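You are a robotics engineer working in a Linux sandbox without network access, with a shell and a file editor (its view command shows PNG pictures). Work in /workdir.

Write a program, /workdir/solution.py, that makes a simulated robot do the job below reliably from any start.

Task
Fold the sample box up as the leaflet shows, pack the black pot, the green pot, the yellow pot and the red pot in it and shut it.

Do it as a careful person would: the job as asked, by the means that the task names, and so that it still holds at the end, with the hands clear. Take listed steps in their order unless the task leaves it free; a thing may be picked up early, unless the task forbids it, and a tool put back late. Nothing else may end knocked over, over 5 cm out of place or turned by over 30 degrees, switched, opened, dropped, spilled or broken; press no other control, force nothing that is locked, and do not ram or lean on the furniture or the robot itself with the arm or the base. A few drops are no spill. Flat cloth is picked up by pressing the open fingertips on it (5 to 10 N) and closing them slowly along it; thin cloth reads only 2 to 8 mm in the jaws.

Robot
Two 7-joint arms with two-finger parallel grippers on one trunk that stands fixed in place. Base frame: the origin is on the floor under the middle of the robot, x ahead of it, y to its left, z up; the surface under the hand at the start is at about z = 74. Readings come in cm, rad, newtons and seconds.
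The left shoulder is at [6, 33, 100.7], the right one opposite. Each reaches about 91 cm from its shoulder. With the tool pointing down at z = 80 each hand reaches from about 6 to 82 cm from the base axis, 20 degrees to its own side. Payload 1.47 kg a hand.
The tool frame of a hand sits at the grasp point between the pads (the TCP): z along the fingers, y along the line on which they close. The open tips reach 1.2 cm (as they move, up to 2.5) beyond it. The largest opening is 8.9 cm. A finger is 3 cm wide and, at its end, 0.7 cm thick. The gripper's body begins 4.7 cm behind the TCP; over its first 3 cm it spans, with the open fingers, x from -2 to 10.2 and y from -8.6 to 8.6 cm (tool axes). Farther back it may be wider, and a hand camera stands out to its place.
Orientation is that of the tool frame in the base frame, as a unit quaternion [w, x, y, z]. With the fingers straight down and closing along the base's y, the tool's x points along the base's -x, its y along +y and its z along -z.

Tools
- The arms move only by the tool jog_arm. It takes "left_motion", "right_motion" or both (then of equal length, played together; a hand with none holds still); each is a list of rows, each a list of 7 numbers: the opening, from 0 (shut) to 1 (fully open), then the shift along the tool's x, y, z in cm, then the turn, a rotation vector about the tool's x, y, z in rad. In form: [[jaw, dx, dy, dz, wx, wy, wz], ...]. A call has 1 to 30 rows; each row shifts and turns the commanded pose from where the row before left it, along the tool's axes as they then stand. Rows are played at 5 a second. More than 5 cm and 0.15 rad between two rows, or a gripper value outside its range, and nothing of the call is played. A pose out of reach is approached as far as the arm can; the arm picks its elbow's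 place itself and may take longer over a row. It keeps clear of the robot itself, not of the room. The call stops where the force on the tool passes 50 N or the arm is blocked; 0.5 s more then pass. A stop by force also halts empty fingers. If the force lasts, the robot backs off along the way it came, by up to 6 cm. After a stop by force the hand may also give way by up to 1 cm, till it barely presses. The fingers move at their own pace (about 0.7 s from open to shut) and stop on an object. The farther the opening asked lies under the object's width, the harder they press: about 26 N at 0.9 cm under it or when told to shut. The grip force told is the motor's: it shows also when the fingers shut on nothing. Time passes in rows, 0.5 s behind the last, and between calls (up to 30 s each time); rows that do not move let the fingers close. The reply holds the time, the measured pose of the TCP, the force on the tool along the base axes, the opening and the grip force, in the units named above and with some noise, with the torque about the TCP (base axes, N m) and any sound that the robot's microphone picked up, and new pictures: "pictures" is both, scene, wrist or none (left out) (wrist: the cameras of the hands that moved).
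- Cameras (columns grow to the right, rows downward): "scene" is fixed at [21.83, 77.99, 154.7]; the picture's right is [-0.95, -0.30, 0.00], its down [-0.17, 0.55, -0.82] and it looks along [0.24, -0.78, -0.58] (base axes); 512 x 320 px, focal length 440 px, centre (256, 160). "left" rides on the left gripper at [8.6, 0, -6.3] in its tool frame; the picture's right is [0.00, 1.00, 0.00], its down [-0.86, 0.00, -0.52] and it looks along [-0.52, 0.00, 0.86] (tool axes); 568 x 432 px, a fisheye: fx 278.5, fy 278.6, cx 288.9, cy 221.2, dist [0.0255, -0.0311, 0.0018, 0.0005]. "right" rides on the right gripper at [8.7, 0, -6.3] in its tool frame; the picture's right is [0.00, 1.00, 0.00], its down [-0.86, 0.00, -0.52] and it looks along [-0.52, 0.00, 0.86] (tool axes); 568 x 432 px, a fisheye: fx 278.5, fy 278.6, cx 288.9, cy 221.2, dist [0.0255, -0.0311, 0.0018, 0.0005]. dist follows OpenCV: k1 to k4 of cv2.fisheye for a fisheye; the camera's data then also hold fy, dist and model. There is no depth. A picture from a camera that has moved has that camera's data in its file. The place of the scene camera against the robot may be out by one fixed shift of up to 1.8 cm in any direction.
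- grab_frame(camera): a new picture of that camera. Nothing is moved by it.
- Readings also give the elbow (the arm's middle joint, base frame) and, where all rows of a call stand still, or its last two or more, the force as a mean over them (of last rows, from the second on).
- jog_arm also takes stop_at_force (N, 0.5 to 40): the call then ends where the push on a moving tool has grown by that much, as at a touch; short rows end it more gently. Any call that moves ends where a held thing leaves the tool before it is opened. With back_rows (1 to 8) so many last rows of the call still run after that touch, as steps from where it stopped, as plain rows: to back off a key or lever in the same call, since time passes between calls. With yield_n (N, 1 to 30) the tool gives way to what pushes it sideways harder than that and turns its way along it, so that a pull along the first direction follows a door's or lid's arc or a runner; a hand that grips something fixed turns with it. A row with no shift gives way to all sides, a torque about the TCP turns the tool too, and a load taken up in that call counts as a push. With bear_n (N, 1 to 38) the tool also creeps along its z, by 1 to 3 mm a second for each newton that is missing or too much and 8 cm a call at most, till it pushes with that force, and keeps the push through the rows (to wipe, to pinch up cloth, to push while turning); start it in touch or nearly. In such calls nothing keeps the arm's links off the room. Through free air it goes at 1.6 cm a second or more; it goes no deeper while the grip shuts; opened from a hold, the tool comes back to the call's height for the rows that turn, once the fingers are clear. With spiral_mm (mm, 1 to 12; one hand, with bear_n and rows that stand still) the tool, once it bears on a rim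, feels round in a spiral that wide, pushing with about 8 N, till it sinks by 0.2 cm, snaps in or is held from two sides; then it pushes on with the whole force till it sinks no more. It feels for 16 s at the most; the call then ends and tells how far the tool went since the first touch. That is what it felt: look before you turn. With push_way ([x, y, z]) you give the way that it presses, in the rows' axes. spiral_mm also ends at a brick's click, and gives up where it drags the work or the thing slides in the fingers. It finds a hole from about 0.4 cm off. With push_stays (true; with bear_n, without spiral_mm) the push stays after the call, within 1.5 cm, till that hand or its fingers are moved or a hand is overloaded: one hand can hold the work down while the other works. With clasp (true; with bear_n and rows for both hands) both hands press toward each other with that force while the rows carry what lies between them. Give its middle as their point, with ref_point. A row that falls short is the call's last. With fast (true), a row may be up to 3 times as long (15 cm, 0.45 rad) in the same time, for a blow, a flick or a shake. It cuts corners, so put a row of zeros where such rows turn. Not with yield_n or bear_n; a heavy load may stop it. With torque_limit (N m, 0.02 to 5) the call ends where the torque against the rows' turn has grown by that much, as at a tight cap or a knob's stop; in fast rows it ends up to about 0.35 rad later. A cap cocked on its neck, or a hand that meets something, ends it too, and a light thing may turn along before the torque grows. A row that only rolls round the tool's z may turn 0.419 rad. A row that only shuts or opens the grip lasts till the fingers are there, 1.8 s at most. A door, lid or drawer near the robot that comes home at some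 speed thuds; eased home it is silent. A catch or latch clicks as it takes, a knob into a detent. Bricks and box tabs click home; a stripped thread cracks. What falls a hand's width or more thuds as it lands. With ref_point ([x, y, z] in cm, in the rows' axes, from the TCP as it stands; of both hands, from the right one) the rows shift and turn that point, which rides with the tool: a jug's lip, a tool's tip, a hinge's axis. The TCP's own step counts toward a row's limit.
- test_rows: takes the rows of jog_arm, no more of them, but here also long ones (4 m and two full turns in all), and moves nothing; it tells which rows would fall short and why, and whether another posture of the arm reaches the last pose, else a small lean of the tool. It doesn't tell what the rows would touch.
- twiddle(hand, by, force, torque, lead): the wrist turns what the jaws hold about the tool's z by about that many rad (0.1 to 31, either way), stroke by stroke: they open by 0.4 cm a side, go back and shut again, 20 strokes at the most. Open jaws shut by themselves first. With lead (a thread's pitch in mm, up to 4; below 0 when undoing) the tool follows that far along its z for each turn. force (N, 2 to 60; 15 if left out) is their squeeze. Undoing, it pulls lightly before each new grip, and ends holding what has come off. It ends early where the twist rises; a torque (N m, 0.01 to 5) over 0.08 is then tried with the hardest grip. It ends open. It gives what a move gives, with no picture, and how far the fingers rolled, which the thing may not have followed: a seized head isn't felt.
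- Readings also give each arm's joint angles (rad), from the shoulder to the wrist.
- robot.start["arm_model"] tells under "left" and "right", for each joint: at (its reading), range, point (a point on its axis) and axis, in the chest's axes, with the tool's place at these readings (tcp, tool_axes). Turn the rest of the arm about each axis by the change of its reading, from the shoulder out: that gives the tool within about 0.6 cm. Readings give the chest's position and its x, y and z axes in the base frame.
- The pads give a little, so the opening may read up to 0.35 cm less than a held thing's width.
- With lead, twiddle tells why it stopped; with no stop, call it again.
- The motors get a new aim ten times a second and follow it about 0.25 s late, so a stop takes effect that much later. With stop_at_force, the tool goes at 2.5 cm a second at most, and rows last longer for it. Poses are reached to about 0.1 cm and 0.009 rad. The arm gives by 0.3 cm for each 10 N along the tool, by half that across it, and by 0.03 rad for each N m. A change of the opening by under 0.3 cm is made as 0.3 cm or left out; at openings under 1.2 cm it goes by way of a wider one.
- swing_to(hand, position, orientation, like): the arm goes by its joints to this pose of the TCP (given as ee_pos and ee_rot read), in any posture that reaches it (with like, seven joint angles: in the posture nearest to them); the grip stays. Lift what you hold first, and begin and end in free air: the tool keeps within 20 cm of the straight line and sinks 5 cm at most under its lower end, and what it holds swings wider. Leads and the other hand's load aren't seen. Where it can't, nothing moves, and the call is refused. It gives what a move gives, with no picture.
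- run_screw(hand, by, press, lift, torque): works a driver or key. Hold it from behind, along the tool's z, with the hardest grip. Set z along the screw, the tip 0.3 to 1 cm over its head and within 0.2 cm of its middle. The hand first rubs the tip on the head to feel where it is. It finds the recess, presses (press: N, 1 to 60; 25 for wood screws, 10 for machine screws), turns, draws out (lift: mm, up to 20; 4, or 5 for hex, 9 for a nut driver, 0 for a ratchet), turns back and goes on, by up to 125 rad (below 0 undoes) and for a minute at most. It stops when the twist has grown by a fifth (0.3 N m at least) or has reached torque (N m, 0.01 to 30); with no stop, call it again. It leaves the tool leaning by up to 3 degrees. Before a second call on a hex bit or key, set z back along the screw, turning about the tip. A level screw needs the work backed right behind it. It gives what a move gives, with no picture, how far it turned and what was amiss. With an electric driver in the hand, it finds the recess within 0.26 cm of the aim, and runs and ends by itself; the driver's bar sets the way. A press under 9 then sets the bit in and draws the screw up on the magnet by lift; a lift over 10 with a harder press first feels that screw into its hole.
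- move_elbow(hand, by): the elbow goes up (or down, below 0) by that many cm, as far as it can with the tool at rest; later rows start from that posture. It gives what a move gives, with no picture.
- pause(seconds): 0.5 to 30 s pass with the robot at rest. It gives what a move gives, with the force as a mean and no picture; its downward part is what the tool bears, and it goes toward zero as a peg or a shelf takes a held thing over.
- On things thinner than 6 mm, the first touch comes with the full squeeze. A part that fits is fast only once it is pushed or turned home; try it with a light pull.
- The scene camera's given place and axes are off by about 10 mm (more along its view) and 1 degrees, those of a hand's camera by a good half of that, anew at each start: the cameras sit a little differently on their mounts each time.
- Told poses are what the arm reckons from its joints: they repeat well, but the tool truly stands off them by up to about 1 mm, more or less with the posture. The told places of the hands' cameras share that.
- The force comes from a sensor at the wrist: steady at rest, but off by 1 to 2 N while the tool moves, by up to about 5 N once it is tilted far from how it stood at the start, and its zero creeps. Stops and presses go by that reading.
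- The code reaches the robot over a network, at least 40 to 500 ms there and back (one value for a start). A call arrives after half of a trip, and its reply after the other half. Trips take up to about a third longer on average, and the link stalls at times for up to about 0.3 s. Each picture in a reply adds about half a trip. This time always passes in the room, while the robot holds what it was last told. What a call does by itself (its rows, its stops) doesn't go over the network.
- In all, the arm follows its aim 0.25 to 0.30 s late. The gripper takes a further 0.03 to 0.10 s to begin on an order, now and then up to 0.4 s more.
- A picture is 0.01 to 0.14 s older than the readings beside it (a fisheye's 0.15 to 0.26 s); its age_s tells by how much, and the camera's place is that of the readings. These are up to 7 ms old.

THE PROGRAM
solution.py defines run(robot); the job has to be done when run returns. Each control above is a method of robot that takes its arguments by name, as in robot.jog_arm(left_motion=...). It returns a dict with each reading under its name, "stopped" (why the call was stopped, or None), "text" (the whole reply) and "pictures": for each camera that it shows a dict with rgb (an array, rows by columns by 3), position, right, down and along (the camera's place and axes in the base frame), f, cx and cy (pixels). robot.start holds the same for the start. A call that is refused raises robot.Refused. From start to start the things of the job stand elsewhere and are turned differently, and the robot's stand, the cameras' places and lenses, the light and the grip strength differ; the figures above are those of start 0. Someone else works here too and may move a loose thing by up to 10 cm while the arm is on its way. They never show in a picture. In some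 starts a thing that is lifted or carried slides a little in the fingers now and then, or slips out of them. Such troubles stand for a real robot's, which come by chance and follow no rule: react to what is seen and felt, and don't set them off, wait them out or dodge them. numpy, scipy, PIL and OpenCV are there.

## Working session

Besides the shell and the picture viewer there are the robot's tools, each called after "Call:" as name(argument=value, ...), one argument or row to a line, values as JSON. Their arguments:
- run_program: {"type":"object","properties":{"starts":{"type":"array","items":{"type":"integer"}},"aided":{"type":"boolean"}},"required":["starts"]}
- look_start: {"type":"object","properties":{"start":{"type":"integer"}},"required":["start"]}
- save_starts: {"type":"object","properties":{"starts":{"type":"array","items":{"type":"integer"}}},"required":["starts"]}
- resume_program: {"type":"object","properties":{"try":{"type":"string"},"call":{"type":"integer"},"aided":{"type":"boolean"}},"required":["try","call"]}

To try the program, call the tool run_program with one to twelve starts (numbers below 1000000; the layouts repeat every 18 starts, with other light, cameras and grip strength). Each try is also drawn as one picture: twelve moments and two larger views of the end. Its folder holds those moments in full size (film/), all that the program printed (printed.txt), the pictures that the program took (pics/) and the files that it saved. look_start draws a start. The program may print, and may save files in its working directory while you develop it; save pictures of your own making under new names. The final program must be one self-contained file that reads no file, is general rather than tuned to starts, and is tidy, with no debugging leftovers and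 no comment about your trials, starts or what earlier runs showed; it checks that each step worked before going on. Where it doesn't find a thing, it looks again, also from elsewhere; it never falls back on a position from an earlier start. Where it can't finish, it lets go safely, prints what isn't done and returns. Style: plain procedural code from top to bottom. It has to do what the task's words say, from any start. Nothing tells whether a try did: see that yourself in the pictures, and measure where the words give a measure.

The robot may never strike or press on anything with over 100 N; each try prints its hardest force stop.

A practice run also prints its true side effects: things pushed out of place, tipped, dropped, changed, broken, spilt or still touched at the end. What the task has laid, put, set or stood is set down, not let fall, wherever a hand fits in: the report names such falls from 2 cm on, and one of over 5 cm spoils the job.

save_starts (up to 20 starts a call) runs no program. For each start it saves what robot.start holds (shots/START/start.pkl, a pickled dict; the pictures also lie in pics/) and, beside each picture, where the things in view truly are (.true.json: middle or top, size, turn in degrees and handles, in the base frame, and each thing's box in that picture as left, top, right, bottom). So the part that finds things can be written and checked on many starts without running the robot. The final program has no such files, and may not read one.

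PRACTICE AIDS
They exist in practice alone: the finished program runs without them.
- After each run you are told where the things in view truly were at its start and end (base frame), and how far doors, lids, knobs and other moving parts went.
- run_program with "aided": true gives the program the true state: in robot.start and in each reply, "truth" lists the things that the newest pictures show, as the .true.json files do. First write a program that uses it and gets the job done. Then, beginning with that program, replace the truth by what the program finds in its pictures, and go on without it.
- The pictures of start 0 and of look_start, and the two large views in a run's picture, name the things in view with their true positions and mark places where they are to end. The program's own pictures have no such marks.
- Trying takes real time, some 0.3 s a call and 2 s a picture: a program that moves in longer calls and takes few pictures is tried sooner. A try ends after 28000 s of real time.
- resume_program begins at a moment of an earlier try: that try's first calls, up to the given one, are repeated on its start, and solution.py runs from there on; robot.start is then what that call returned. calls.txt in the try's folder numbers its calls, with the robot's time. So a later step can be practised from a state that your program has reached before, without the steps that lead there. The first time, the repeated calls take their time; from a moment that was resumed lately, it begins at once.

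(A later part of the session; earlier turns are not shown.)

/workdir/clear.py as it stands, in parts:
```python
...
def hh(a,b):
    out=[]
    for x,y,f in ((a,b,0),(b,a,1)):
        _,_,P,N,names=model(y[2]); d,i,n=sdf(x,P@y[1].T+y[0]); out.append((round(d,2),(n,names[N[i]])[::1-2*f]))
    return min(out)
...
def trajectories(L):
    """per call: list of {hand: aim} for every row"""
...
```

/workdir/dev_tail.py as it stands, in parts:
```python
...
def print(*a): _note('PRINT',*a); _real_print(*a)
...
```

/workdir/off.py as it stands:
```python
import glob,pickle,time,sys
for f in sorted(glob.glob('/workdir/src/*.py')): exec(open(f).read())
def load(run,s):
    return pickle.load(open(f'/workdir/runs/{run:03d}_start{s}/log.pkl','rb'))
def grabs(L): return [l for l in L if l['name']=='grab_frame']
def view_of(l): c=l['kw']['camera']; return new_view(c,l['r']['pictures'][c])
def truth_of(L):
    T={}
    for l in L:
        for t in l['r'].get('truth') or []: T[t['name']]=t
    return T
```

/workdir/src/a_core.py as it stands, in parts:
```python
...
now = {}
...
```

Call:
run_program(
  starts=[6,0],
  aided=true,
)

```text
start 6: the program ran to its end; ended at 943 s after 362 calls; force stops 3, the hardest at 50 N; side effects: none; picture: runs/041_start6/film.png
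truly, at the start (base frame, cm): sample box middle [43.3, 0.1, 74.1], turned 0.0 degrees; black pot middle [64.6, 12.4, 75.2], turned 44.0 degrees; sample box inside top [43.3, 0.3, 74.3], turned 0.0 degrees; green pot middle [66.7, -5.2, 75.2], turned 45.0 degrees; yellow pot middle [63.0, -26.1, 75.2], turned 1.0 degrees; red pot middle [66.8, -14.3, 75.2], turned 59.0 degrees; sample box inner wall middle [43.3, -16.9, 74.1], turned to -0.0 degrees (shut 90.0, open 0.0); sample box wall top middle [43.3, -14.0, 74.1], turned to -0.0 degrees (shut 90.0, open 0.0); sample box front wall middle [43.3, -11.1, 74.1], turned to -0.0 degrees (shut 90.0, open 0.0); sample box left front ear middle [32.6, -11.1, 74.1], turned to -0.0 degrees (shut 90.0, open 0.0); sample box right front ear middle [54.0, -11.2, 74.1], turned to -0.0 degrees (shut 90.0, open 0.0); sample box left back ear middle [32.6, 11.3, 74.1], turned to 0.0 degrees (shut 90.0, open 0.0); sample box back wall middle [43.3, 11.3, 74.1], turned to -0.0 degrees (shut 90.0, open 0.0); sample box left lid wing middle [33.7, 22.4, 74.1], turned to 0.0 degrees (shut 90.0, open 0.0); sample box lid middle [43.4, 22.0, 74.1], turned to 0.0 degrees (shut 90.0, open 0.0); sample box left side middle [32.6, 0.1, 74.1], turned to -0.0 degrees (shut 90.0, open 0.0)
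truly, at the end (base frame, cm): sample box middle [43.4, 0.3, 74.1], turned -1.0 degrees; sample box inside top [43.4, 0.4, 74.3], turned -1.0 degrees; sample box wall top middle [43.3, -8.1, 79.3], turned to 81.0 degrees (shut 90.0, open 0.0); sample box inner wall middle [43.3, -7.7, 76.8], turned to 98.1 degrees (shut 90.0, open 0.0); sample box front wall middle [43.3, -8.4, 76.7], turned to 89.5 degrees (shut 90.0, open 0.0); sample box lid flap middle [43.3, -7.4, 76.8], turned to 89.3 degrees (shut 90.0, open 0.0); sample box lid middle [43.5, 0.7, 79.1], turned to 91.0 degrees (shut 90.0, open 0.0); sample box left lid wing middle [35.8, 0.6, 77.1], turned to 92.4 degrees (shut 90.0, open 0.0); sample box left side middle [35.3, 0.4, 76.7], turned to 89.4 degrees (shut 90.0, open 0.0); sample box right lid wing middle [51.0, 0.3, 77.1], turned to 94.5 degrees (shut 90.0, open 0.0); sample box right side middle [51.6, 0.1, 76.7], turned to 89.3 degrees (shut 90.0, open 0.0); sample box back wall middle [43.6, 8.9, 76.7], turned to 90.2 degrees (shut 90.0, open 0.0)
truly, parts that move: sample box inner wall turns from 90 (shut) to 0 (open) degrees: -0 at the start, -0 to 106.9 on the way, 98.1 at the end; sample box wall top turns from 90 (shut) to 0 (open) degrees: -0 at the start, -0 to 81.2 on the way, 81 at the end; sample box front wall turns from 90 (shut) to 0 (open) degrees: -0 at the start, -0 to 90.8 on the way, 89.5 at the end; sample box left front ear turns from 90 (shut) to 0 (open) degrees: -0 at the start, -19.9 to 165.8 on the way, 89.6 at the end; sample box right front ear turns from 90 (shut) to 0 (open) degrees: -0 at the start, -27.9 to 162.5 on the way, 89.6 at the end; sample box left back ear turns from 90 (shut) to 0 (open) degrees: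 0 at the start, -19.9 to 163.3 on the way, 90.7 at the end; sample box back wall turns from 90 (shut) to 0 (open) degrees: -0 at the start, -0.2 to 90.5 on the way, 90.2 at the end; sample box left lid wing turns from 90 (shut) to 0 (open) degrees: 0 at the start, -0.1 to 160.5 on the way, 92.4 at the end
fold_wing: a move was stopped (stopped in row 4 (left hand): the force on the tool passed its limit at 50 N (the readings are from after the stop); the commanded pose is now the measured one)
fold_wing: a move was stopped (stopped in row 3 (left hand): the force on the tool passed its limit at 50 N (the readings are from after the stop); the commanded pose is now the measured one)
fold_wing: a move was stopped (stopped in row 6 (left hand): the force on the tool passed its limit at 50 N (the readings are from after the stop); the commanded pose is now the measured one)

start 0: the program ran to its end; ended at 768 s after 308 calls; force stops 1, the hardest at 50 N; side effects: none; picture: runs/041_start0/film.png
truly, at the start (base frame, cm): sample box middle [45.7, -18.5, 74.1], turned -165.0 degrees; black pot middle [66.4, -24.6, 75.2], turned 146.0 degrees; sample box inside top [45.8, -18.6, 74.3], turned -165.0 degrees; green pot middle [64.5, 5.4, 75.2], turned -21.0 degrees; yellow pot middle [66.0, -0.9, 75.2], turned -92.0 degrees; red pot middle [62.6, -13.9, 75.2], turned -84.0 degrees; sample box lid middle [51.5, -39.6, 74.1], turned to 0.0 degrees (shut 90.0, open 0.0); sample box right lid wing middle [42.2, -42.5, 74.1], turned to 0.0 degrees (shut 90.0, open 0.0); sample box back wall middle [48.7, -29.3, 74.1], turned to -0.0 degrees (shut 90.0, open 0.0); sample box lid flap middle [54.1, -49.5, 74.1], turned to 0.0 degrees (shut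 90.0, open 0.0); sample box right back ear middle [38.3, -32.0, 74.1], turned to 0.0 degrees (shut 90.0, open 0.0); sample box left lid wing middle [60.9, -37.4, 74.1], turned to 0.0 degrees (shut 90.0, open 0.0); sample box left back ear middle [59.0, -26.5, 74.1], turned to 0.0 degrees (shut 90.0, open 0.0); sample box right side middle [35.4, -21.3, 74.1], turned to -0.0 degrees (shut 90.0, open 0.0); sample box inner wall middle [41.3, -2.1, 74.1], turned to -0.0 degrees (shut 90.0, open 0.0); sample box wall top middle [42.0, -4.8, 74.1], turned to -0.0 degrees (shut 90.0, open 0.0)
truly, at the end (base frame, cm): sample box inside top [42.7, 5.7, 74.3], turned -179.0 degrees; sample box wall top middle [42.6, 14.2, 79.3], turned to 80.0 degrees (shut 90.0, open 0.0); sample box inner wall middle [42.6, 13.9, 76.9], turned to 99.1 degrees (shut 90.0, open 0.0); sample box front wall middle [42.6, 14.6, 76.7], turned to 89.5 degrees (shut 90.0, open 0.0); sample box lid flap middle [42.6, 13.5, 76.7], turned to 88.5 degrees (shut 90.0, open 0.0); sample box lid middle [42.7, 5.4, 79.0], turned to 91.7 degrees (shut 90.0, open 0.0); sample box right lid wing middle [35.1, 5.6, 77.0], turned to 94.3 degrees (shut 90.0, open 0.0); sample box right side middle [34.5, 5.8, 76.7], turned to 89.4 degrees (shut 90.0, open 0.0); sample box left lid wing middle [50.2, 5.7, 77.0], turned to 94.1 degrees (shut 90.0, open 0.0); sample box left side middle [50.8, 6.0, 76.7], turned to 89.4 degrees (shut 90.0, open 0.0); sample box back wall middle [42.7, -2.8, 76.7], turned to 90.0 degrees (shut 90.0, open 0.0)
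truly, parts that move: sample box lid turns from 90 (shut) to 0 (open) degrees: 0 at the start, -0.3 to 91.7 on the way, 91.7 at the end; sample box right lid wing turns from 90 (shut) to 0 (open) degrees: 0 at the start, -0.2 to 164 on the way, 94.3 at the end; sample box back wall turns from 90 (shut) to 0 (open) degrees: -0 at the start, -0.2 to 90.5 on the way, 90 at the end; sample box lid flap turns from 90 (shut) to 0 (open) degrees: 0 at the start, 0 to 121.5 on the way, 88.5 at the end; sample box right back ear turns from 90 (shut) to 0 (open) degrees: 0 at the start, -24.6 to 164.4 on the way, 91.5 at the end; sample box left lid wing turns from 90 (shut) to 0 (open) degrees: 0 at the start, 0 to 163.6 on the way, 94.1 at the end; sample box left back ear turns from 90 (shut) to 0 (open) degrees: 0 at the start, -26.2 to 162.1 on the way, 90.2 at the end; sample box right side turns from 90 (shut) to 0 (open) degrees: -0 at the start, -0.1 to 145 on the way, 89.4 at the end
fold_wing: a move was stopped (stopped in row 4 (right hand): the force on the tool passed its limit at 50 N (the readings are from after the stop); the commanded pose is now the measured one)
pack_pot: the yellow pot was not caught
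```

View /workdir/runs/041_start0/film.png

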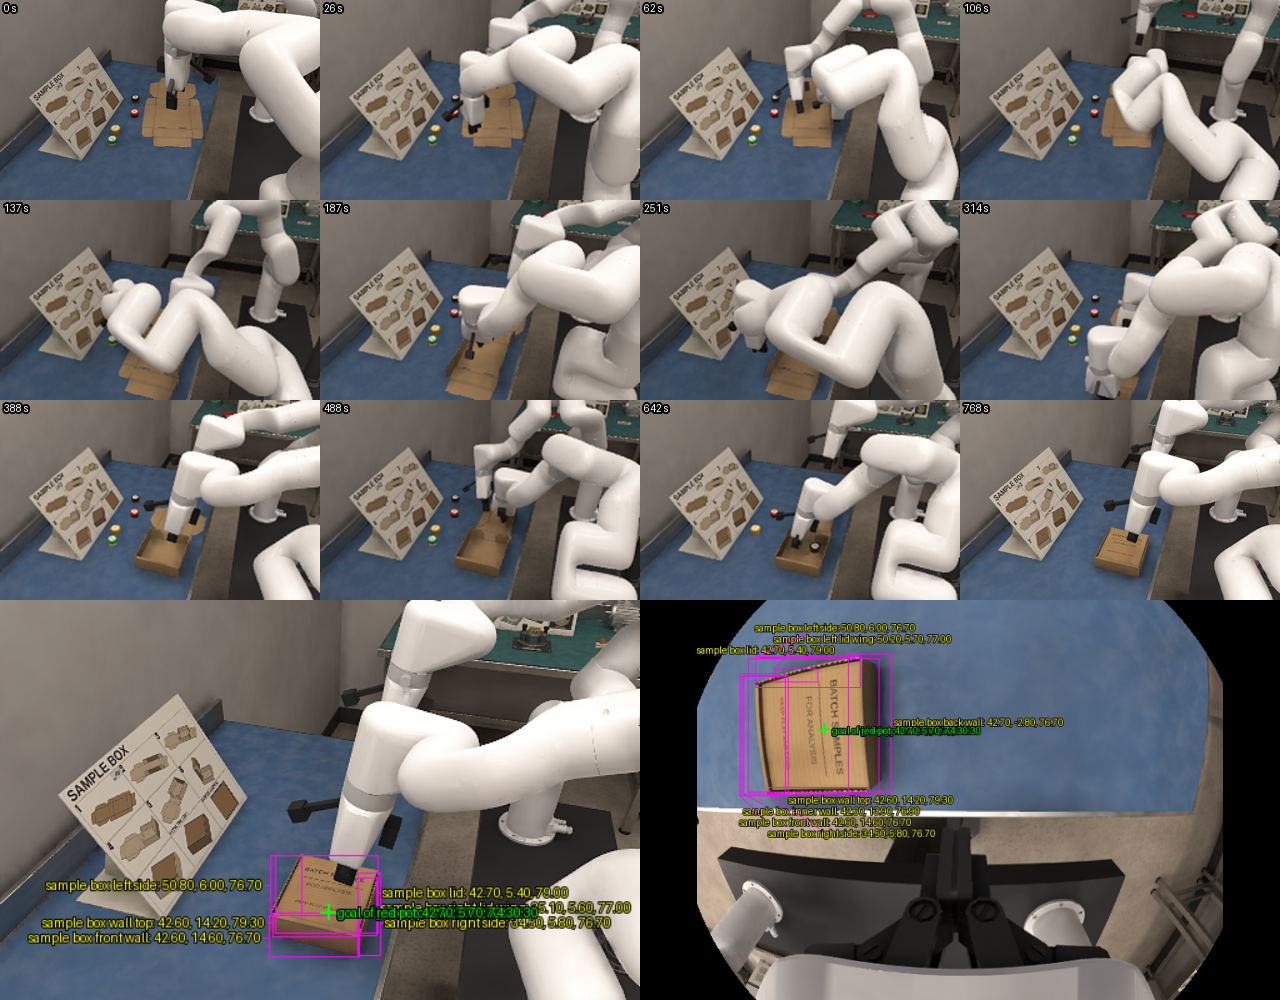

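```bash
cd /workdir; cat > pr.sh <<'EOF'
#!/bin/bash
# pr.sh run start [from] [to]
d=runs/$(printf %03d $1)_start$2
awk -v a=${3:-0} -v b=${4:-99999} '{if ($1 ~ /^[0-9]+$/) n=$1; if (n>=a && n<=b) print}' $d/out.txt | sed -E 's/ q=\[[^]]*\]//g; s/, /,/g; s/## stops so far[^#]*//; s/ w=0.0( |$)/ /g; s/ t=[0-9.]*//' | grep -E "${G:-.}" | cut -c1-${W:-230}
EOF
G="FIT|PRINT|STOP|##" W=200 ./pr.sh 41 6
```

```text
10 survey.feel_table | r tip=[-0.03,-4.11,0.29] e=[-0.0,-0.1,3.3] F=[0.0,-0.3,1.1] STOP stopped in row 13 (right hand): the force on the tool changed by as much as was asked; the commanded pose now 
   FIT [43.36,0.05,-0.02] 1123 1.0  2.2s {'left': [-0.2,0.81,0.73,-0.4,0.16,0.29],'right': [-0.16,-0.08,-0.08,0.11,-0.04,0.22]}
   FIT [43.28,0.18,-0.08] 438 1.0  0.2s 
   FIT [43.37,0.17,0.11] 520 0.99 ns=85 nfe=-7 nbe=-6 0.3s 
   FIT [43.29,0.2,-0.1] 537 0.99 ns=85 nfe=-7 nbe=-7 fs=87 ffe=-12 fbe=-12 0.7s 
   FIT [43.3,0.2,-0.09] 543 0.99 ns=85 nfe=-7 nbe=90 fs=88 ffe=-12 fbe=89 0.5s 
   FIT [43.27,0.22,-0.1] 523 0.97 ns=86 nfe=92 nbe=90 fs=88 ffe=91 fbe=89 0.5s 
124 fold_front.lock_front.move | r tip=[0.27,-8.3,1.15] e=[0.3,0.0,1.4] F=[-6.8,-5.8,32.4] w=0.94 ## heard: click,click
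   FIT [43.31,0.39,0.02] 571 0.94 fw=89 wt=90 iw=90 ns=88 nfe=92 nbe=90 fs=88 ffe=91 fbe=89 0.5s 
138 fold_panel.lift_edge.move | l tip=[-13.42,23.05,0.1] e=[-1.2,0.2,-0.2] F=[0.3,-0.5,-0.5] STOP stopped in row 4 (left hand): the force on the tool passed its limit at 50 N (the readings are from af
PRINT fold_wing: a move was stopped (stopped in row 4 (left hand): the force on the tool passed its limit at 50 N (the readings are from after the stop); the commanded pose is now the measured one)
   FIT [43.34,0.4,0.02] 585 0.96 fw=89 wt=90 iw=90 ns=88 nfe=92 nbe=91 fs=89 ffe=91 fbe=90 0.5s 
148 fold_panel.lift_edge.move | l tip=[-13.35,23.02,0.04] e=[-1.1,0.2,-0.2] F=[-1.7,1.1,2.3] STOP stopped in row 3 (left hand): the force on the tool passed its limit at 50 N (the readings are from af
PRINT fold_wing: a move was stopped (stopped in row 3 (left hand): the force on the tool passed its limit at 50 N (the readings are from after the stop); the commanded pose is now the measured one)
   FIT [43.33,0.39,-0.04] 591 0.97 fw=89 wt=90 iw=90 ns=88 nfe=92 nbe=91 fs=89 ffe=91 fbe=90 0.4s 
164 fold_panel.lift_edge.move | l tip=[-13.1,22.93,0.05] e=[-1.0,0.1,-0.2] F=[0.3,0.0,-0.2] STOP stopped in row 6 (left hand): the force on the tool passed its limit at 50 N (the readings are from aft
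PRINT fold_wing: a move was stopped (stopped in row 6 (left hand): the force on the tool passed its limit at 50 N (the readings are from after the stop); the commanded pose is now the measured one)
   FIT [43.35,0.45,-0.62] 591 0.97 fw=89 wt=90 iw=90 ns=88 nw=6 nfe=92 nbe=91 fs=89 ffe=91 fbe=91 0.5s 
   FIT [43.34,0.46,-0.78] 584 0.95 fw=89 wt=90 iw=90 ns=88 nw=92 nfe=92 nbe=91 fs=88 ffe=91 fbe=91 0.4s 
   FIT [43.33,0.47,-0.66] 570 0.92 fw=89 wt=90 iw=90 ns=88 nw=92 nfe=92 nbe=91 fs=88 fw=94 ffe=91 fbe=91 0.4s 
   FIT [43.31,0.42,-0.65] 562 0.94 fw=89 wt=90 iw=90 flap=66 ns=88 nw=92 nfe=92 nbe=91 fs=88 fw=94 ffe=91 fbe=91 0.4s 
   FIT [43.37,0.41,-0.93] 510 0.93 fw=89 wt=90 iw=90 bw=33 lid=-4 flap=68 ns=88 nw=93 nfe=92 nbe=90 fs=88 fw=94 ffe=91 fbe=91 0.6s 
   FIT [43.45,0.37,-0.84] 604 0.94 fw=89 wt=90 iw=90 bw=31 flap=65 ns=87 nw=95 nfe=92 nbe=90 fs=86 fw=83 ffe=91 fbe=91 0.7s 
247 attempt.pack_pot.set_down | l tip=[-3.34,3.65,0.8] e=[-0.1,0.0,0.9] F=[-0.0,0.5,0.3] w=3.94 STOP stopped in row 11 (left hand): the force on the tool changed by as much as was asked; the commanded
   FIT [43.44,0.38,-0.88] 597 0.93 fw=89 wt=90 iw=90 bw=31 flap=64 ns=87 nw=96 nfe=92 nbe=90 fs=85 fw=82 ffe=91 fbe=91 0.5s 
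262 attempt.pack_pot.set_down | r tip=[3.98,3.61,0.97] e=[0.0,0.0,1.0] F=[-0.8,-0.3,1.4] w=3.94 STOP stopped in row 10 (right hand): the force on the tool changed by as much as was asked; the commande
   FIT [43.46,0.36,-0.83] 610 0.96 fw=89 wt=90 iw=90 bw=31 flap=65 ns=87 nw=94 nfe=92 nbe=87 fs=85 fw=82 ffe=91 fbe=91 0.7s 
277 attempt.pack_pot.set_down | r tip=[-3.5,-3.07,0.72] e=[-0.1,0.0,1.0] F=[-1.0,-0.4,0.9] w=3.98 STOP stopped in row 11 (right hand): the force on the tool changed by as much as was asked; the comman
   FIT [43.46,0.38,-0.87] 597 0.97 fw=89 wt=90 iw=90 bw=31 flap=65 ns=87 nw=94 nfe=92 nbe=88 fs=86 fw=82 ffe=91 fbe=91 0.7s 
292 attempt.pack_pot.set_down | r tip=[4.08,-3.05,0.97] e=[0.1,0.0,1.2] F=[-1.2,-0.5,1.9] w=3.98 STOP stopped in row 11 (right hand): the force on the tool changed by as much as was asked; the command
   FIT [43.46,0.37,-0.88] 596 0.96 fw=89 wt=90 iw=90 bw=31 flap=65 ns=87 nw=94 nfe=92 nbe=88 fs=86 fw=83 ffe=91 fbe=91 0.6s 
   FIT [43.4,0.41,-0.91] 509 0.92 fw=89 wt=90 iw=90 bw=33 lid=-4 flap=67 ns=88 nw=93 nfe=92 nbe=89 fs=88 fw=95 ffe=91 fbe=91 0.6s 
   FIT [43.47,0.47,-1.0] 545 0.78 fw=89 wt=90 iw=90 bw=92 lid=81 flap=90 ns=88 nw=92 nfe=92 nbe=84 fs=89 fw=94 ffe=91 fbe=84 0.6s 
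   FIT [43.44,0.44,-0.96] 553 0.78 fw=89 wt=90 iw=90 bw=92 lid=82 flap=90 ns=89 nw=92 nfe=92 nbe=84 fs=89 fw=93 ffe=91 fbe=84 0.5s 
   FIT [43.41,0.45,-0.98] 544 0.77 fw=89 wt=90 iw=90 bw=92 lid=81 flap=90 ns=89 nw=92 nfe=92 nbe=84 fs=89 fw=93 ffe=91 fbe=84 0.5s 
   FIT [43.42,0.46,-0.96] 537 0.76 fw=89 wt=90 iw=90 bw=92 lid=80 flap=90 ns=89 nw=92 nfe=92 nbe=84 fs=89 fw=93 ffe=91 fbe=84 0.6s 
   FIT [43.48,0.45,-0.97] 528 0.76 fw=89 wt=90 iw=90 bw=91 lid=83 flap=92 ns=88 nw=91 nfe=92 nbe=84 fs=90 fw=91 ffe=91 fbe=84 0.7s 
```

```bash
cd /workdir; W=150 ./pr.sh 41 6 131 186 | grep -v snap; echo; G="edge|PRINT" W=150 ./pr.sh 41 6 0 130
```

```text
   FIT [43.31,0.39,0.02] 571 0.94 fw=89 wt=90 iw=90 ns=88 nfe=92 nbe=90 fs=88 ffe=91 fbe=89 0.5s 
132 hold_down.come_down.travel | l tip=[-12.04,22.98,9.11] e=[-0.0,-0.0,0.1] F=[0.2,0.3,-0.2] | r tip=[5.56,21.38,9.24] e=[0.0,0.0,0.0] F=[-0.4,0.0,0.
133 hold_down.come_down.move | l tip=[-12.02,22.98,2.23] e=[-0.0,-0.0,0.0] F=[0.3,0.3,0.0] | r tip=[5.56,21.34,1.97] e=[0.0,-0.0,0.1] F=[-0.5,-0.4,0.5
134 hold_down.press.move | r tip=[5.48,21.31,0.48] e=[0.6,0.9,3.0] F=[-2.5,0.0,32.9] 
135 lift_edge.feel_edge.move | l tip=[-12.14,23.0,0.32] e=[-0.0,-0.1,0.3] F=[-0.1,1.5,6.0] 
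136 lift_edge.feel_edge.move | l tip=[-14.2,23.09,0.18] e=[-0.0,0.1,-0.0] F=[0.3,0.2,0.1] 
137 lift_edge.feel_edge.move | l tip=[-13.34,23.11,0.18] e=[-0.4,0.2,-0.2] F=[-7.9,0.8,1.2] 
138 fold_panel.lift_edge.move | l tip=[-13.42,23.05,0.1] e=[-1.2,0.2,-0.2] F=[0.3,-0.5,-0.5] STOP stopped in row 4 (left hand): the force on the tool 
PRINT fold_wing: a move was stopped (stopped in row 4 (left hand): the force on the tool passed its limit at 50 N (the readings are from after the sto
139 look.go_to_lookouts.travel | l tip=[-5.47,20.05,18.92] e=[0.0,0.1,-0.1] F=[0.1,0.2,-0.1] | r tip=[-5.39,-9.96,18.91] e=[0.1,0.0,-0.1] F=[-0.5,-0.1
   FIT [43.34,0.4,0.02] 585 0.96 fw=89 wt=90 iw=90 ns=88 nfe=92 nbe=91 fs=89 ffe=91 fbe=90 0.5s 
142 hold_down.come_down.travel | l tip=[-12.0,23.01,8.96] e=[0.0,0.0,-0.1] F=[0.3,0.2,-0.3] | r tip=[5.61,21.42,9.24] e=[0.1,0.0,0.0] F=[-0.6,-0.3,0.2
143 hold_down.come_down.move | l tip=[-12.07,22.93,2.12] e=[-0.1,-0.1,-0.1] F=[0.4,0.2,0.1] | r tip=[5.53,21.35,1.88] e=[-0.0,-0.0,-0.0] F=[-0.8,-0.6,
144 hold_down.press.move | r tip=[5.53,21.36,0.49] e=[0.6,1.0,3.0] F=[-3.1,-0.9,34.7] 
145 lift_edge.feel_edge.move | l tip=[-12.16,22.91,0.29] e=[-0.0,-0.1,0.2] F=[-0.9,1.1,9.1] 
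146 lift_edge.feel_edge.move | l tip=[-14.28,22.95,0.06] e=[-0.1,-0.0,-0.1] F=[0.2,0.3,-0.3] 
147 lift_edge.feel_edge.move | l tip=[-13.36,23.02,0.15] e=[-0.4,0.1,-0.2] F=[-7.8,1.1,1.1] 
148 fold_panel.lift_edge.move | l tip=[-13.35,23.02,0.04] e=[-1.1,0.2,-0.2] F=[-1.7,1.1,2.3] STOP stopped in row 3 (left hand): the force on the tool 
PRINT fold_wing: a move was stopped (stopped in row 3 (left hand): the force on the tool passed its limit at 50 N (the readings are from after the sto
149 look.go_to_lookouts.travel | l tip=[-5.63,19.98,19.03] e=[-0.1,-0.0,0.0] F=[0.1,0.1,-0.2] | r tip=[-5.33,-9.93,19.07] e=[0.2,0.1,0.1] F=[-0.6,-0.4
   FIT [43.33,0.39,-0.04] 591 0.97 fw=89 wt=90 iw=90 ns=88 nfe=92 nbe=91 fs=89 ffe=91 fbe=90 0.4s 
152 hold_down.come_down.travel | l tip=[-12.07,22.96,9.06] e=[-0.1,-0.0,0.0] F=[0.3,0.3,0.2] | r tip=[5.58,21.43,9.08] e=[0.0,0.1,-0.2] F=[-0.5,-0.4,0
153 hold_down.come_down.move | l tip=[-12.03,22.95,2.13] e=[-0.0,-0.1,-0.1] F=[0.3,0.2,0.0] | r tip=[5.56,21.37,1.81] e=[0.0,0.0,-0.1] F=[-0.4,-0.8,0.
154 hold_down.press.move | r tip=[5.55,21.27,0.49] e=[0.7,0.9,3.1] F=[-2.5,-0.0,35.6] 
155 lift_edge.feel_edge.move | l tip=[-12.16,22.98,0.3] e=[-0.0,-0.1,0.2] F=[-2.1,1.3,9.1] 
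156 lift_edge.feel_edge.move | l tip=[-14.34,22.96,0.13] e=[-0.2,-0.0,-0.0] F=[0.4,0.2,-0.1] 
157 lift_edge.feel_edge.move | l tip=[-13.36,22.97,0.18] e=[-0.5,0.0,-0.2] F=[-5.8,0.9,0.3] 
158 fold_panel.lift_edge.move | l tip=[-13.35,22.93,0.06] e=[-1.1,0.1,-0.2] F=[-18.6,0.2,6.6] 
159 fold_panel.lift_edge.move | l tip=[-11.17,22.95,3.19] e=[-0.1,0.0,-0.0] F=[0.2,0.0,-0.3] 
160 fold_panel.lift_edge.move | l tip=[-13.92,22.98,2.9] e=[-0.1,-0.0,-0.1] F=[0.3,0.3,-0.1] 
161 lift_edge.feel_edge.move | l tip=[-12.15,22.98,0.31] e=[-0.0,-0.1,0.3] F=[-2.7,-0.4,9.3] 
162 lift_edge.feel_edge.move | l tip=[-14.33,22.95,0.21] e=[-0.1,-0.0,0.0] F=[0.2,0.0,-0.2] 
163 lift_edge.feel_edge.move | l tip=[-13.22,22.93,0.2] e=[-0.3,-0.0,-0.1] F=[-3.9,1.2,0.1] 
164 fold_panel.lift_edge.move | l tip=[-13.1,22.93,0.05] e=[-1.0,0.1,-0.2] F=[0.3,0.0,-0.2] STOP stopped in row 6 (left hand): the force on the tool p
PRINT fold_wing: a move was stopped (stopped in row 6 (left hand): the force on the tool passed its limit at 50 N (the readings are from after the sto
165 look.go_to_lookouts.travel | l tip=[-5.56,20.05,18.96] e=[-0.1,0.1,-0.0] F=[-0.1,0.1,-0.3] | r tip=[-5.47,-9.95,19.04] e=[0.0,0.1,0.0] F=[-0.6,-0.
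   FIT [43.35,0.45,-0.62] 591 0.97 fw=89 wt=90 iw=90 ns=88 nw=6 nfe=92 nbe=91 fs=89 ffe=91 fbe=91 0.5s 
168 hold_down.come_down.travel | l tip=[-12.11,23.05,8.99] e=[-0.1,0.1,-0.1] F=[0.3,0.1,-0.1] | r tip=[5.49,21.37,9.08] e=[-0.0,0.0,-0.2] F=[-0.6,-0.6
169 hold_down.come_down.move | l tip=[-12.13,23.0,2.1] e=[-0.1,0.0,-0.1] F=[0.3,0.2,0.0] | r tip=[5.44,21.35,1.74] e=[-0.1,-0.0,-0.2] F=[-0.5,-0.6,-0.
170 hold_down.press.move | r tip=[5.44,21.22,0.46] e=[0.6,0.8,3.1] F=[-2.8,-0.1,37.3] 
171 lift_edge.feel_edge.move | l tip=[-12.06,23.02,0.32] e=[0.1,-0.0,0.3] F=[1.3,1.1,7.1] 
172 lift_edge.feel_edge.move | l tip=[-14.39,23.02,0.17] e=[-0.2,0.0,-0.0] F=[0.3,0.2,0.1] 
173 lift_edge.feel_edge.move | l tip=[-13.33,22.98,0.19] e=[-0.4,0.1,-0.2] F=[-6.0,1.0,0.9] 
174 fold_panel.lift_edge.move | l tip=[-13.33,23.0,0.06] e=[-1.1,0.2,-0.2] F=[-18.8,-2.3,7.1] 
175 fold_panel.lift_edge.move | l tip=[-11.53,22.99,3.07] e=[-0.5,0.1,-0.2] F=[-7.7,0.4,3.5] 
176 fold_panel.lift_edge.move | l tip=[-13.91,23.02,2.85] e=[-0.1,0.0,-0.1] F=[0.2,0.4,0.0] 
177 fold_panel.push_up.move | l tip=[-10.03,26.46,2.8] e=[-0.4,0.0,-0.1] F=[-4.9,-0.1,2.1] 
178 fold_inward.fold_panel.move | l tip=[-6.33,26.17,1.08] e=[0.0,0.1,0.1] F=[0.1,1.7,4.5] 
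179 fold_inward.fold_panel.wait
180 fold_inward.fold_panel.move | l tip=[-10.87,27.06,2.5] e=[-0.1,0.1,-0.1] F=[0.1,0.5,0.1] 
181 look.go_to_lookouts.travel | l tip=[-5.58,20.09,18.89] e=[-0.1,0.1,-0.1] F=[0.1,0.2,-0.1] | r tip=[-5.53,-9.96,19.07] e=[-0.0,0.1,0.1] F=[-0.4,-0.
   FIT [43.34,0.46,-0.78] 584 0.95 fw=89 wt=90 iw=90 ns=88 nw=92 nfe=92 nbe=91 fs=88 ffe=91 fbe=91 0.4s 
184 hold_down.come_down.travel | l tip=[11.93,23.18,8.9] e=[-0.1,0.2,-0.2] F=[0.4,0.3,0.0] | r tip=[-3.04,22.4,8.91] e=[-0.0,-0.0,-0.2] F=[-0.6,-0.3,0
185 hold_down.come_down.travel | l tip=[12.01,22.97,9.11] e=[0.0,-0.0,0.1] F=[0.3,0.2,-0.1] | r tip=[-3.05,22.5,9.22] e=[-0.0,0.1,0.1] F=[-0.3,-0.6,0.
186 hold_down.come_down.move | l tip=[12.0,22.95,2.14] e=[-0.0,-0.1,-0.1] F=[0.3,0.2,0.2] | r tip=[-3.05,22.4,1.86] e=[-0.0,-0.0,-0.0] F=[-0.6,-0.9,0.

21 lift_edge.feel_edge.move | r tip=[-13.35,-0.02,0.28] e=[-0.1,0.1,0.3] F=[-1.1,-1.2,7.3] 
22 lift_edge.feel_edge.move | r tip=[-15.51,0.01,0.09] e=[-0.2,0.0,-0.1] F=[0.0,-0.1,0.5] 
23 lift_edge.feel_edge.move | r tip=[-14.69,-0.04,0.18] e=[-0.6,-0.1,-0.1] F=[-7.8,-0.3,0.6] 
24 fold_panel.lift_edge.move | r tip=[-14.67,-0.0,0.02] e=[-1.1,-0.1,-0.1] F=[-15.3,-1.8,5.5] 
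25 fold_panel.lift_edge.move | r tip=[-12.96,-0.03,3.86] e=[-0.9,0.1,0.2] F=[-15.9,-2.8,11.9] 
26 fold_panel.lift_edge.move | r tip=[-15.35,0.03,3.47] e=[-0.2,0.0,-0.1] F=[-0.1,-0.3,0.4] 
37 lift_edge.feel_edge.move | r tip=[12.96,0.01,0.28] e=[-0.0,0.1,0.4] F=[-2.6,-2.7,9.8] 
38 lift_edge.feel_edge.move | r tip=[15.2,0.05,0.05] e=[-0.1,0.1,-0.1] F=[0.2,-0.2,0.6] 
39 lift_edge.feel_edge.move | r tip=[14.1,0.08,0.3] e=[0.1,-0.0,0.2] F=[2.2,-1.4,5.0] 
40 lift_edge.feel_edge.move | r tip=[15.23,0.03,0.15] e=[-0.1,0.0,-0.1] F=[0.3,-0.0,0.9] 
41 lift_edge.feel_edge.move | r tip=[13.95,0.09,0.29] e=[-0.0,-0.0,0.1] F=[1.8,-0.1,3.2] 
42 lift_edge.feel_edge.move | r tip=[15.2,0.05,-0.0] e=[-0.1,0.0,-0.1] F=[0.9,0.2,1.3] 
43 lift_edge.feel_edge.move | r tip=[14.79,-0.09,0.22] e=[0.8,-0.2,0.3] F=[13.3,1.0,0.6] 
44 fold_panel.lift_edge.move | r tip=[14.8,-0.06,0.04] e=[1.3,-0.3,0.8] F=[19.6,1.2,5.0] 
45 fold_panel.lift_edge.move | r tip=[12.8,-0.08,3.94] e=[1.0,-0.1,1.0] F=[13.6,-1.3,11.2] 
46 fold_panel.lift_edge.move | r tip=[15.14,0.12,3.45] e=[-0.1,0.1,-0.1] F=[-0.0,-0.2,0.8] 
98 lift_edge.feel_edge.move | r tip=[-0.04,-19.15,0.28] e=[0.1,0.1,0.2] F=[-1.8,0.5,6.4] 
99 lift_edge.feel_edge.move | r tip=[-0.01,-21.39,0.14] e=[-0.0,0.0,-0.0] F=[-0.7,-0.2,1.0] 
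100 lift_edge.feel_edge.move | r tip=[0.04,-20.9,0.15] e=[0.0,-0.8,-0.0] F=[0.4,-12.4,1.1] 
101 raise_front.lift_edge.move | r tip=[0.07,-20.87,0.03] e=[0.1,-1.1,0.1] F=[-0.6,-18.7,5.2] 
102 raise_front.lift_edge.move | r tip=[-0.08,-18.27,3.67] e=[0.0,-0.1,0.1] F=[-0.7,-3.7,2.6] 
103 raise_front.lift_edge.move | r tip=[0.02,-21.37,3.57] e=[0.0,0.0,0.0] F=[-0.3,0.2,0.9] 
```

```bash
cd /workdir; G="FIT|PRINT|STOP|##|edge" W=150 ./pr.sh 41 0 | cut -c1-150
```

```text
10 survey.feel_table | l tip=[-0.06,-4.1,0.24] e=[-0.1,0.1,3.2] F=[-0.1,0.2,0.8] STOP stopped in row 13 (left hand): the force on the tool changed by 
   FIT [45.84,-18.37,15.28] 1114 0.99  2.1s {'left': [-0.3,-0.46,0.53,-0.45,0.41,-0.58],'right': [0.31,0.69,-0.34,0.28,0.41,0.03]}
   FIT [45.74,-18.47,15.38] 488 1.0  0.3s 
22 lift_edge.feel_edge.move | l tip=[-13.11,-0.14,0.28] e=[0.1,-0.1,0.4] F=[0.6,-2.6,7.8] 
23 lift_edge.feel_edge.move | l tip=[-15.4,-0.08,0.12] e=[-0.1,0.1,-0.0] F=[0.2,0.1,0.2] 
24 lift_edge.feel_edge.move | l tip=[-14.76,-0.09,0.2] e=[-0.9,-0.2,0.0] F=[-8.9,0.0,0.1] 
25 fold_panel.lift_edge.move | l tip=[-14.77,-0.1,0.04] e=[-1.5,-0.5,0.2] F=[-17.2,-3.5,6.1] 
26 fold_panel.lift_edge.move | l tip=[-12.22,-0.23,3.48] e=[-0.4,-0.2,0.2] F=[-5.4,0.6,3.0] 
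27 fold_panel.lift_edge.move | l tip=[-15.16,-0.03,3.51] e=[0.1,0.0,-0.0] F=[-0.2,-0.1,0.4] 
   FIT [45.86,-18.44,15.03] 504 1.0 ns=86 nfe=-10 nbe=-10 0.4s 
   FIT [45.99,-18.44,14.9] 445 1.0 ns=86 nfe=-11 nbe=-11 0.4s 
   FIT [42.9,6.06,-0.13] 373 1.0 ns=88 nfe=-12 nbe=-11 0.3s 
51 lift_edge.feel_edge.move | l tip=[13.08,-0.03,0.33] e=[0.1,-0.1,0.4] F=[-1.4,-0.9,9.1] 
52 lift_edge.feel_edge.move | l tip=[15.32,0.01,0.12] e=[-0.0,-0.0,-0.1] F=[0.3,0.3,0.6] 
53 lift_edge.feel_edge.move | l tip=[14.57,-0.06,0.22] e=[0.5,0.2,0.1] F=[7.7,0.7,0.3] 
54 fold_panel.lift_edge.move | l tip=[14.55,-0.05,0.08] e=[1.2,0.3,0.7] F=[18.5,0.6,5.3] 
55 fold_panel.lift_edge.move | l tip=[11.99,0.0,3.34] e=[0.4,0.0,0.2] F=[6.8,-0.0,3.7] 
56 fold_panel.lift_edge.move | l tip=[15.05,0.06,3.52] e=[-0.0,-0.1,-0.1] F=[0.4,0.4,0.4] 
   FIT [42.7,6.12,0.13] 508 0.99 ns=86 nfe=-11 nbe=-10 fs=87 ffe=-11 fbe=-11 0.5s 
   FIT [42.68,6.15,0.14] 509 0.99 ns=87 nfe=-11 nbe=88 fs=87 ffe=-11 fbe=89 0.4s 
   FIT [42.68,6.05,0.12] 481 0.94 ns=87 nfe=91 nbe=87 fs=87 ffe=91 fbe=89 0.5s 
105 lift_edge.feel_edge.move | l tip=[0.02,-19.07,0.42] e=[0.2,-0.2,0.4] F=[-0.5,1.0,6.7] 
106 lift_edge.feel_edge.move | l tip=[0.03,-21.34,0.37] e=[0.0,-0.1,0.1] F=[0.3,0.7,0.7] 
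107 lift_edge.feel_edge.move | l tip=[0.02,-20.74,0.26] e=[-0.0,0.6,-0.0] F=[-0.3,-12.6,1.8] 
108 raise_front.lift_edge.move | l tip=[-0.04,-20.69,0.14] e=[-0.1,0.9,-0.0] F=[-0.2,-18.6,3.5] 
109 raise_front.lift_edge.move | l tip=[0.03,-18.17,3.92] e=[0.1,0.0,0.1] F=[0.6,-3.6,2.8] 
110 raise_front.lift_edge.move | l tip=[0.1,-21.05,3.8] e=[0.1,-0.2,0.1] F=[0.2,0.5,0.7] 
131 fold_front.lock_front.move | l tip=[0.39,-8.11,0.95] e=[0.5,-0.3,1.2] F=[-5.5,-2.8,29.8] w=0.96 ## heard: click,click
   FIT [42.69,5.88,-0.02] 531 0.9 fw=88 wt=90 iw=90 ns=89 nfe=91 nbe=88 fs=88 ffe=91 fbe=87 0.5s 
143 lift_edge.feel_edge.move | r tip=[-11.93,22.98,0.32] e=[0.2,0.1,0.2] F=[-4.3,3.7,14.1] 
144 lift_edge.feel_edge.move | r tip=[-14.13,22.98,0.1] e=[0.1,0.0,-0.1] F=[0.5,0.4,-0.2] 
145 lift_edge.feel_edge.move | r tip=[-13.48,23.0,0.19] e=[-0.5,-0.1,-0.2] F=[-14.6,1.1,5.1] 
146 fold_panel.lift_edge.move | r tip=[-13.41,22.94,0.08] e=[-1.0,-0.1,-0.1] F=[0.1,0.3,-0.4] STOP stopped in row 4 (right hand): the force on the too
PRINT fold_wing: a move was stopped (stopped in row 4 (right hand): the force on the tool passed its limit at 50 N (the readings are from after the st
   FIT [42.76,5.84,0.13] 530 0.89 fw=88 wt=90 iw=90 ns=88 nw=3 nfe=91 nbe=87 fs=88 ffe=91 fbe=87 0.5s 
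154 lift_edge.feel_edge.move | r tip=[-12.05,23.03,0.33] e=[0.0,0.0,0.3] F=[-1.2,4.2,11.5] 
155 lift_edge.feel_edge.move | r tip=[-14.27,22.95,0.2] e=[-0.1,0.0,-0.0] F=[0.3,0.5,-0.3] 
156 lift_edge.feel_edge.move | r tip=[-13.55,23.02,0.1] e=[-0.6,-0.1,-0.2] F=[-11.5,1.0,3.7] 
157 fold_panel.lift_edge.move | r tip=[-13.54,23.02,0.11] e=[-1.0,-0.2,-0.1] F=[-22.1,1.1,10.8] 
158 fold_panel.lift_edge.move | r tip=[-12.12,23.18,3.24] e=[-0.8,-0.2,0.0] F=[-20.5,3.8,14.4] 
159 fold_panel.lift_edge.move | r tip=[-14.09,23.04,2.88] e=[-0.1,-0.0,-0.1] F=[0.5,0.5,-0.3] 
   FIT [42.64,5.79,0.74] 535 0.91 fw=88 wt=90 iw=90 ns=88 nw=94 nfe=91 nbe=86 fs=88 ffe=91 fbe=86 0.5s 
170 lift_edge.feel_edge.move | r tip=[12.0,23.05,0.31] e=[0.2,-0.0,0.3] F=[-0.6,0.6,6.9] 
171 lift_edge.feel_edge.move | r tip=[14.14,23.09,0.1] e=[-0.1,-0.1,-0.1] F=[0.3,0.4,-0.2] 
172 lift_edge.feel_edge.move | r tip=[13.39,23.08,0.27] e=[0.4,-0.1,0.2] F=[7.4,0.7,0.0] 
173 fold_panel.lift_edge.move | r tip=[13.37,23.1,0.07] e=[1.1,-0.1,0.7] F=[18.1,0.5,4.4] 
174 fold_panel.lift_edge.move | r tip=[11.76,23.12,3.47] e=[0.9,-0.1,0.9] F=[14.1,0.9,9.5] 
175 fold_panel.lift_edge.move | r tip=[13.84,23.06,2.93] e=[-0.1,-0.1,-0.0] F=[0.1,0.5,-0.3] 
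   FIT [42.63,5.8,0.57] 517 0.87 fw=88 wt=90 iw=90 ns=88 nw=94 nfe=91 nbe=85 fs=87 fw=94 ffe=91 fbe=85 0.4s 
186 lift_edge.feel_edge.move | r tip=[-0.02,34.51,0.31] e=[0.1,-0.1,0.3] F=[-1.9,1.6,10.1] 
187 lift_edge.feel_edge.move | r tip=[-0.03,36.73,0.09] e=[-0.0,-0.1,-0.1] F=[0.6,0.8,-0.3] 
188 lift_edge.feel_edge.move | r tip=[0.01,35.81,0.16] e=[-0.0,-0.4,-0.1] F=[-0.5,9.5,1.6] 
189 fold_panel.lift_edge.move | r tip=[0.01,35.79,0.06] e=[0.0,-0.9,0.1] F=[-2.7,18.2,9.6] 
190 fold_panel.lift_edge.move | r tip=[-0.06,33.72,3.0] e=[0.1,-0.2,-0.1] F=[0.4,5.4,2.0] 
191 fold_panel.lift_edge.move | r tip=[0.05,36.35,2.89] e=[0.0,-0.0,-0.1] F=[0.4,0.6,-0.2] 
   FIT [42.6,5.87,0.54] 509 0.86 fw=88 wt=90 iw=90 flap=67 ns=88 nw=94 nfe=91 nbe=84 fs=87 fw=93 ffe=91 fbe=84 0.4s 
   FIT [42.68,5.85,0.61] 468 0.86 fw=88 wt=90 iw=90 bw=33 lid=-5 flap=67 ns=88 nw=95 nfe=91 nbe=82 fs=87 fw=94 ffe=91 fbe=84 0.7s 
   FIT [42.84,5.72,0.64] 567 0.95 fw=88 wt=90 iw=90 bw=34 lid=-2 flap=63 ns=86 nw=97 nfe=91 nbe=85 fs=86 fw=82 ffe=91 fbe=82 0.7s 
228 attempt.pack_pot.set_down | r tip=[-3.08,3.63,2.04] e=[0.0,-0.0,2.0] F=[0.4,1.1,-0.2] w=3.92 STOP stopped in row 3 (right hand): the force on the 
   FIT [42.86,5.77,0.57] 555 0.94 fw=88 wt=90 iw=90 bw=34 lid=-2 flap=62 ns=86 nw=99 nfe=91 nbe=87 fs=87 fw=82 ffe=91 fbe=80 0.6s 
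244 attempt.pack_pot.set_down | l tip=[3.81,3.5,0.82] e=[0.1,0.1,1.1] F=[-0.0,0.3,1.2] w=3.92 STOP stopped in row 11 (left hand): the force on the too
   FIT [42.81,5.77,0.56] 573 0.96 fw=88 wt=90 iw=90 bw=33 lid=-2 flap=64 ns=87 nw=98 nfe=91 nbe=87 fs=86 fw=82 ffe=91 fbe=78 0.6s 
PRINT pack_pot: the yellow pot was not caught
   FIT [42.79,5.79,0.65] 566 0.98 fw=88 wt=90 iw=90 bw=33 lid=-2 flap=63 ns=87 nw=97 nfe=91 nbe=88 fs=86 fw=82 ffe=91 fbe=75 0.6s 
272 attempt.pack_pot.set_down | l tip=[-3.59,-3.19,0.72] e=[-0.1,0.1,1.0] F=[0.1,0.7,0.7] w=3.92 STOP stopped in row 11 (left hand): the force on the 
   FIT [42.81,5.8,0.63] 568 0.97 fw=88 wt=90 iw=90 bw=33 lid=-2 flap=64 ns=87 nw=97 nfe=91 nbe=88 fs=86 fw=82 ffe=91 fbe=73 0.7s 
287 attempt.pack_pot.set_down | r tip=[3.5,-3.29,2.03] e=[-0.1,0.2,2.4] F=[0.6,0.7,0.1] w=3.92 STOP stopped in row 3 (right hand): the force on the to
   FIT [42.78,5.8,0.62] 571 0.98 fw=88 wt=90 iw=90 bw=33 lid=-3 flap=64 ns=87 nw=97 nfe=91 nbe=88 fs=86 fw=82 ffe=91 fbe=70 0.6s 
   FIT [42.69,5.86,0.59] 492 0.88 fw=88 wt=90 iw=90 bw=34 lid=-6 flap=68 ns=88 nw=95 nfe=91 nbe=87 fs=88 fw=94 ffe=91 fbe=71 0.6s 
   FIT [42.45,5.85,0.6] 600 0.85 fw=88 wt=90 iw=90 bw=91 lid=86 flap=90 ns=92 nw=94 nfe=91 nbe=86 fs=87 fw=94 ffe=91 fbe=82 0.6s 
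```

```bash
cd /workdir; cat > t10.py <<'EOF'
exec(open('clear.py').read().split("if __name__")[0])
L=load(41,6)
for l,seq in trajectories(L):
    if l['n'] in (137,138,148,164,174):
        now.update(l['now']); print(l['n'],np.round(l['kw']['left_motion'],2)[:,1:4].tolist(), min(hh(s['left'],s['right']) for s in seq))
        if l['n'] in (137,138): print(l['r']['text'])
EOF
python t10.py; ls runs/041_start6/film; sed -n 136,139p runs/041_start6/calls.txt | cut -c1-300
```

```text
137 [[0.25, 0.0, -0.01], [0.25, 0.0, -0.01], [0.4, -0.0, 0.0], [0.21, 0.04, -0.07], [0.21, 0.04, -0.07], [0.0, 0.0, 0.0], [0.0, 0.0, 0.0]] (np.float64(2.96), ('cam', 'dark'))
clock: 396.6
left_ee_pos: [29.99, 23.48, 76.62]
left_ee_rot: [-0.003, 1.0, -0.002, -0.005]
left_force: [-7.9, 0.8, 1.2]
left_mean force: [-7.84, 0.67, 1.2]
left_moment: [-0.02, 0.23, 0.0]
left_grip_width: 0.0
left_gripper_force: 22.3
left_joint angles: [-0.332, -0.288, 0.864, 2.962, 0.532, 0.438, 0.014]
left_elbow: [2.5, 27.61, 129.81]
right_ee_pos: [49.14, 20.79, 76.71]
right_ee_rot: [-0.192, 0.979, 0.005, -0.072]
right_force: [-2.1, 0.2, 32.5]
right_mean force: [-2.25, 0.24, 32.62]
right_moment: [0.27, -0.38, -0.02]
right_grip_width: 0.0
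right_gripper_force: 20.0
right_joint angles: [0.302, 1.051, 0.719, 1.384, -0.33, 0.723, 0.897]
right_elbow: [31.1, -21.59, 111.8]
left joints allow a turn about the tool's z of: [3.491, -1.047]
chest position: [-0.09, -0.02, 100.69]
chest axes: [[1.0, 0.0, 0.0008], [0.0, 1.0, 0.0002], [-0.0008, -0.0002, 1.0]]
138 [[-0.45, -0.07, 0.21], [-0.18, -0.05, 0.4], [0.0, 0.0, 0.0], [0.0, 0.0, 0.0], [1.31, 0.22, -0.57], [0.0, 0.0, 0.0], [0.0, 0.0, 0.0]] (np.float64(2.63), ('cam', 'dark'))
clock: 398.0
left_ee_pos: [29.88, 23.42, 76.54]
left_ee_rot: [-0.003, 1.0, -0.004, 0.002]
left_force: [0.3, -0.5, -0.5]
left_moment: [0.03, 0.0, -0.02]
left_grip_width: 0.0
left_gripper_force: 22.8
left_joint angles: [-0.309, -0.293, 0.859, 2.974, 0.555, 0.419, 0.005]
left_elbow: [2.29, 27.6, 129.7]
right_ee_pos: [49.12, 20.73, 76.84]
right_ee_rot: [-0.193, 0.979, 0.005, -0.069]
right_force: [-1.7, -2.5, 3.6]
right_moment: [0.05, -0.21, -0.11]
right_grip_width: 0.0
right_gripper_force: 21.1
right_joint angles: [0.3, 1.042, 0.716, 1.398, -0.325, 0.712, 0.894]
right_elbow: [31.09, -21.59, 112.1]
left joints allow a turn about the tool's z of: [3.491, -0.524]
chest position: [-0.07, -0.01, 100.69]
chest axes: [[1.0, 0.0, 0.0006], [0.0, 1.0, 0.0001], [-0.0006, -0.0001, 1.0]]
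stops so far: 1, the hardest at 50 N
stopped in row 4 (left hand): the force on the tool passed its limit at 50 N (the readings are from after the stop); the commanded pose is now the measured one
148 [[-0.47, -0.07, 0.3], [-0.18, -0.05, 0.4], [0.0, 0.0, 0.0], [0.0, 0.0, 0.0], [1.31, 0.22, -0.57], [0.0, 0.0, 0.0], [0.0, 0.0, 0.0]] (np.float64(2.68), ('cam', 'dark'))
164 [[-0.34, -0.07, 0.17], [-0.18, -0.05, 0.4], [0.0, 0.0, 0.0], [0.0, 0.0, 0.0], [1.31, 0.22, -0.58], [0.0, 0.0, 0.0], [0.0, 0.0, 0.0]] (np.float64(2.58), ('cam', 'dark'))
174 [[-0.45, -0.07, 0.23], [-0.19, -0.05, 0.4], [0.0, 0.0, 0.0], [0.0, 0.0, 0.0], [1.33, 0.21, -0.58], [0.0, 0.0, 0.0], [0.0, 0.0, 0.0]] (np.float64(2.61), ('cam', 'dark'))
00_0s.png
01_33s.png
02_93s.png
03_120s.png
04_168s.png
05_216s.png
06_307s.png
07_383s.png
08_481s.png
09_598s.png
10_832s.png
11_943s.png
136 394.5 s jog_arm
137 396.6 s jog_arm
138 398.0 s jog_arm
139 402.0 s jog_arm
```

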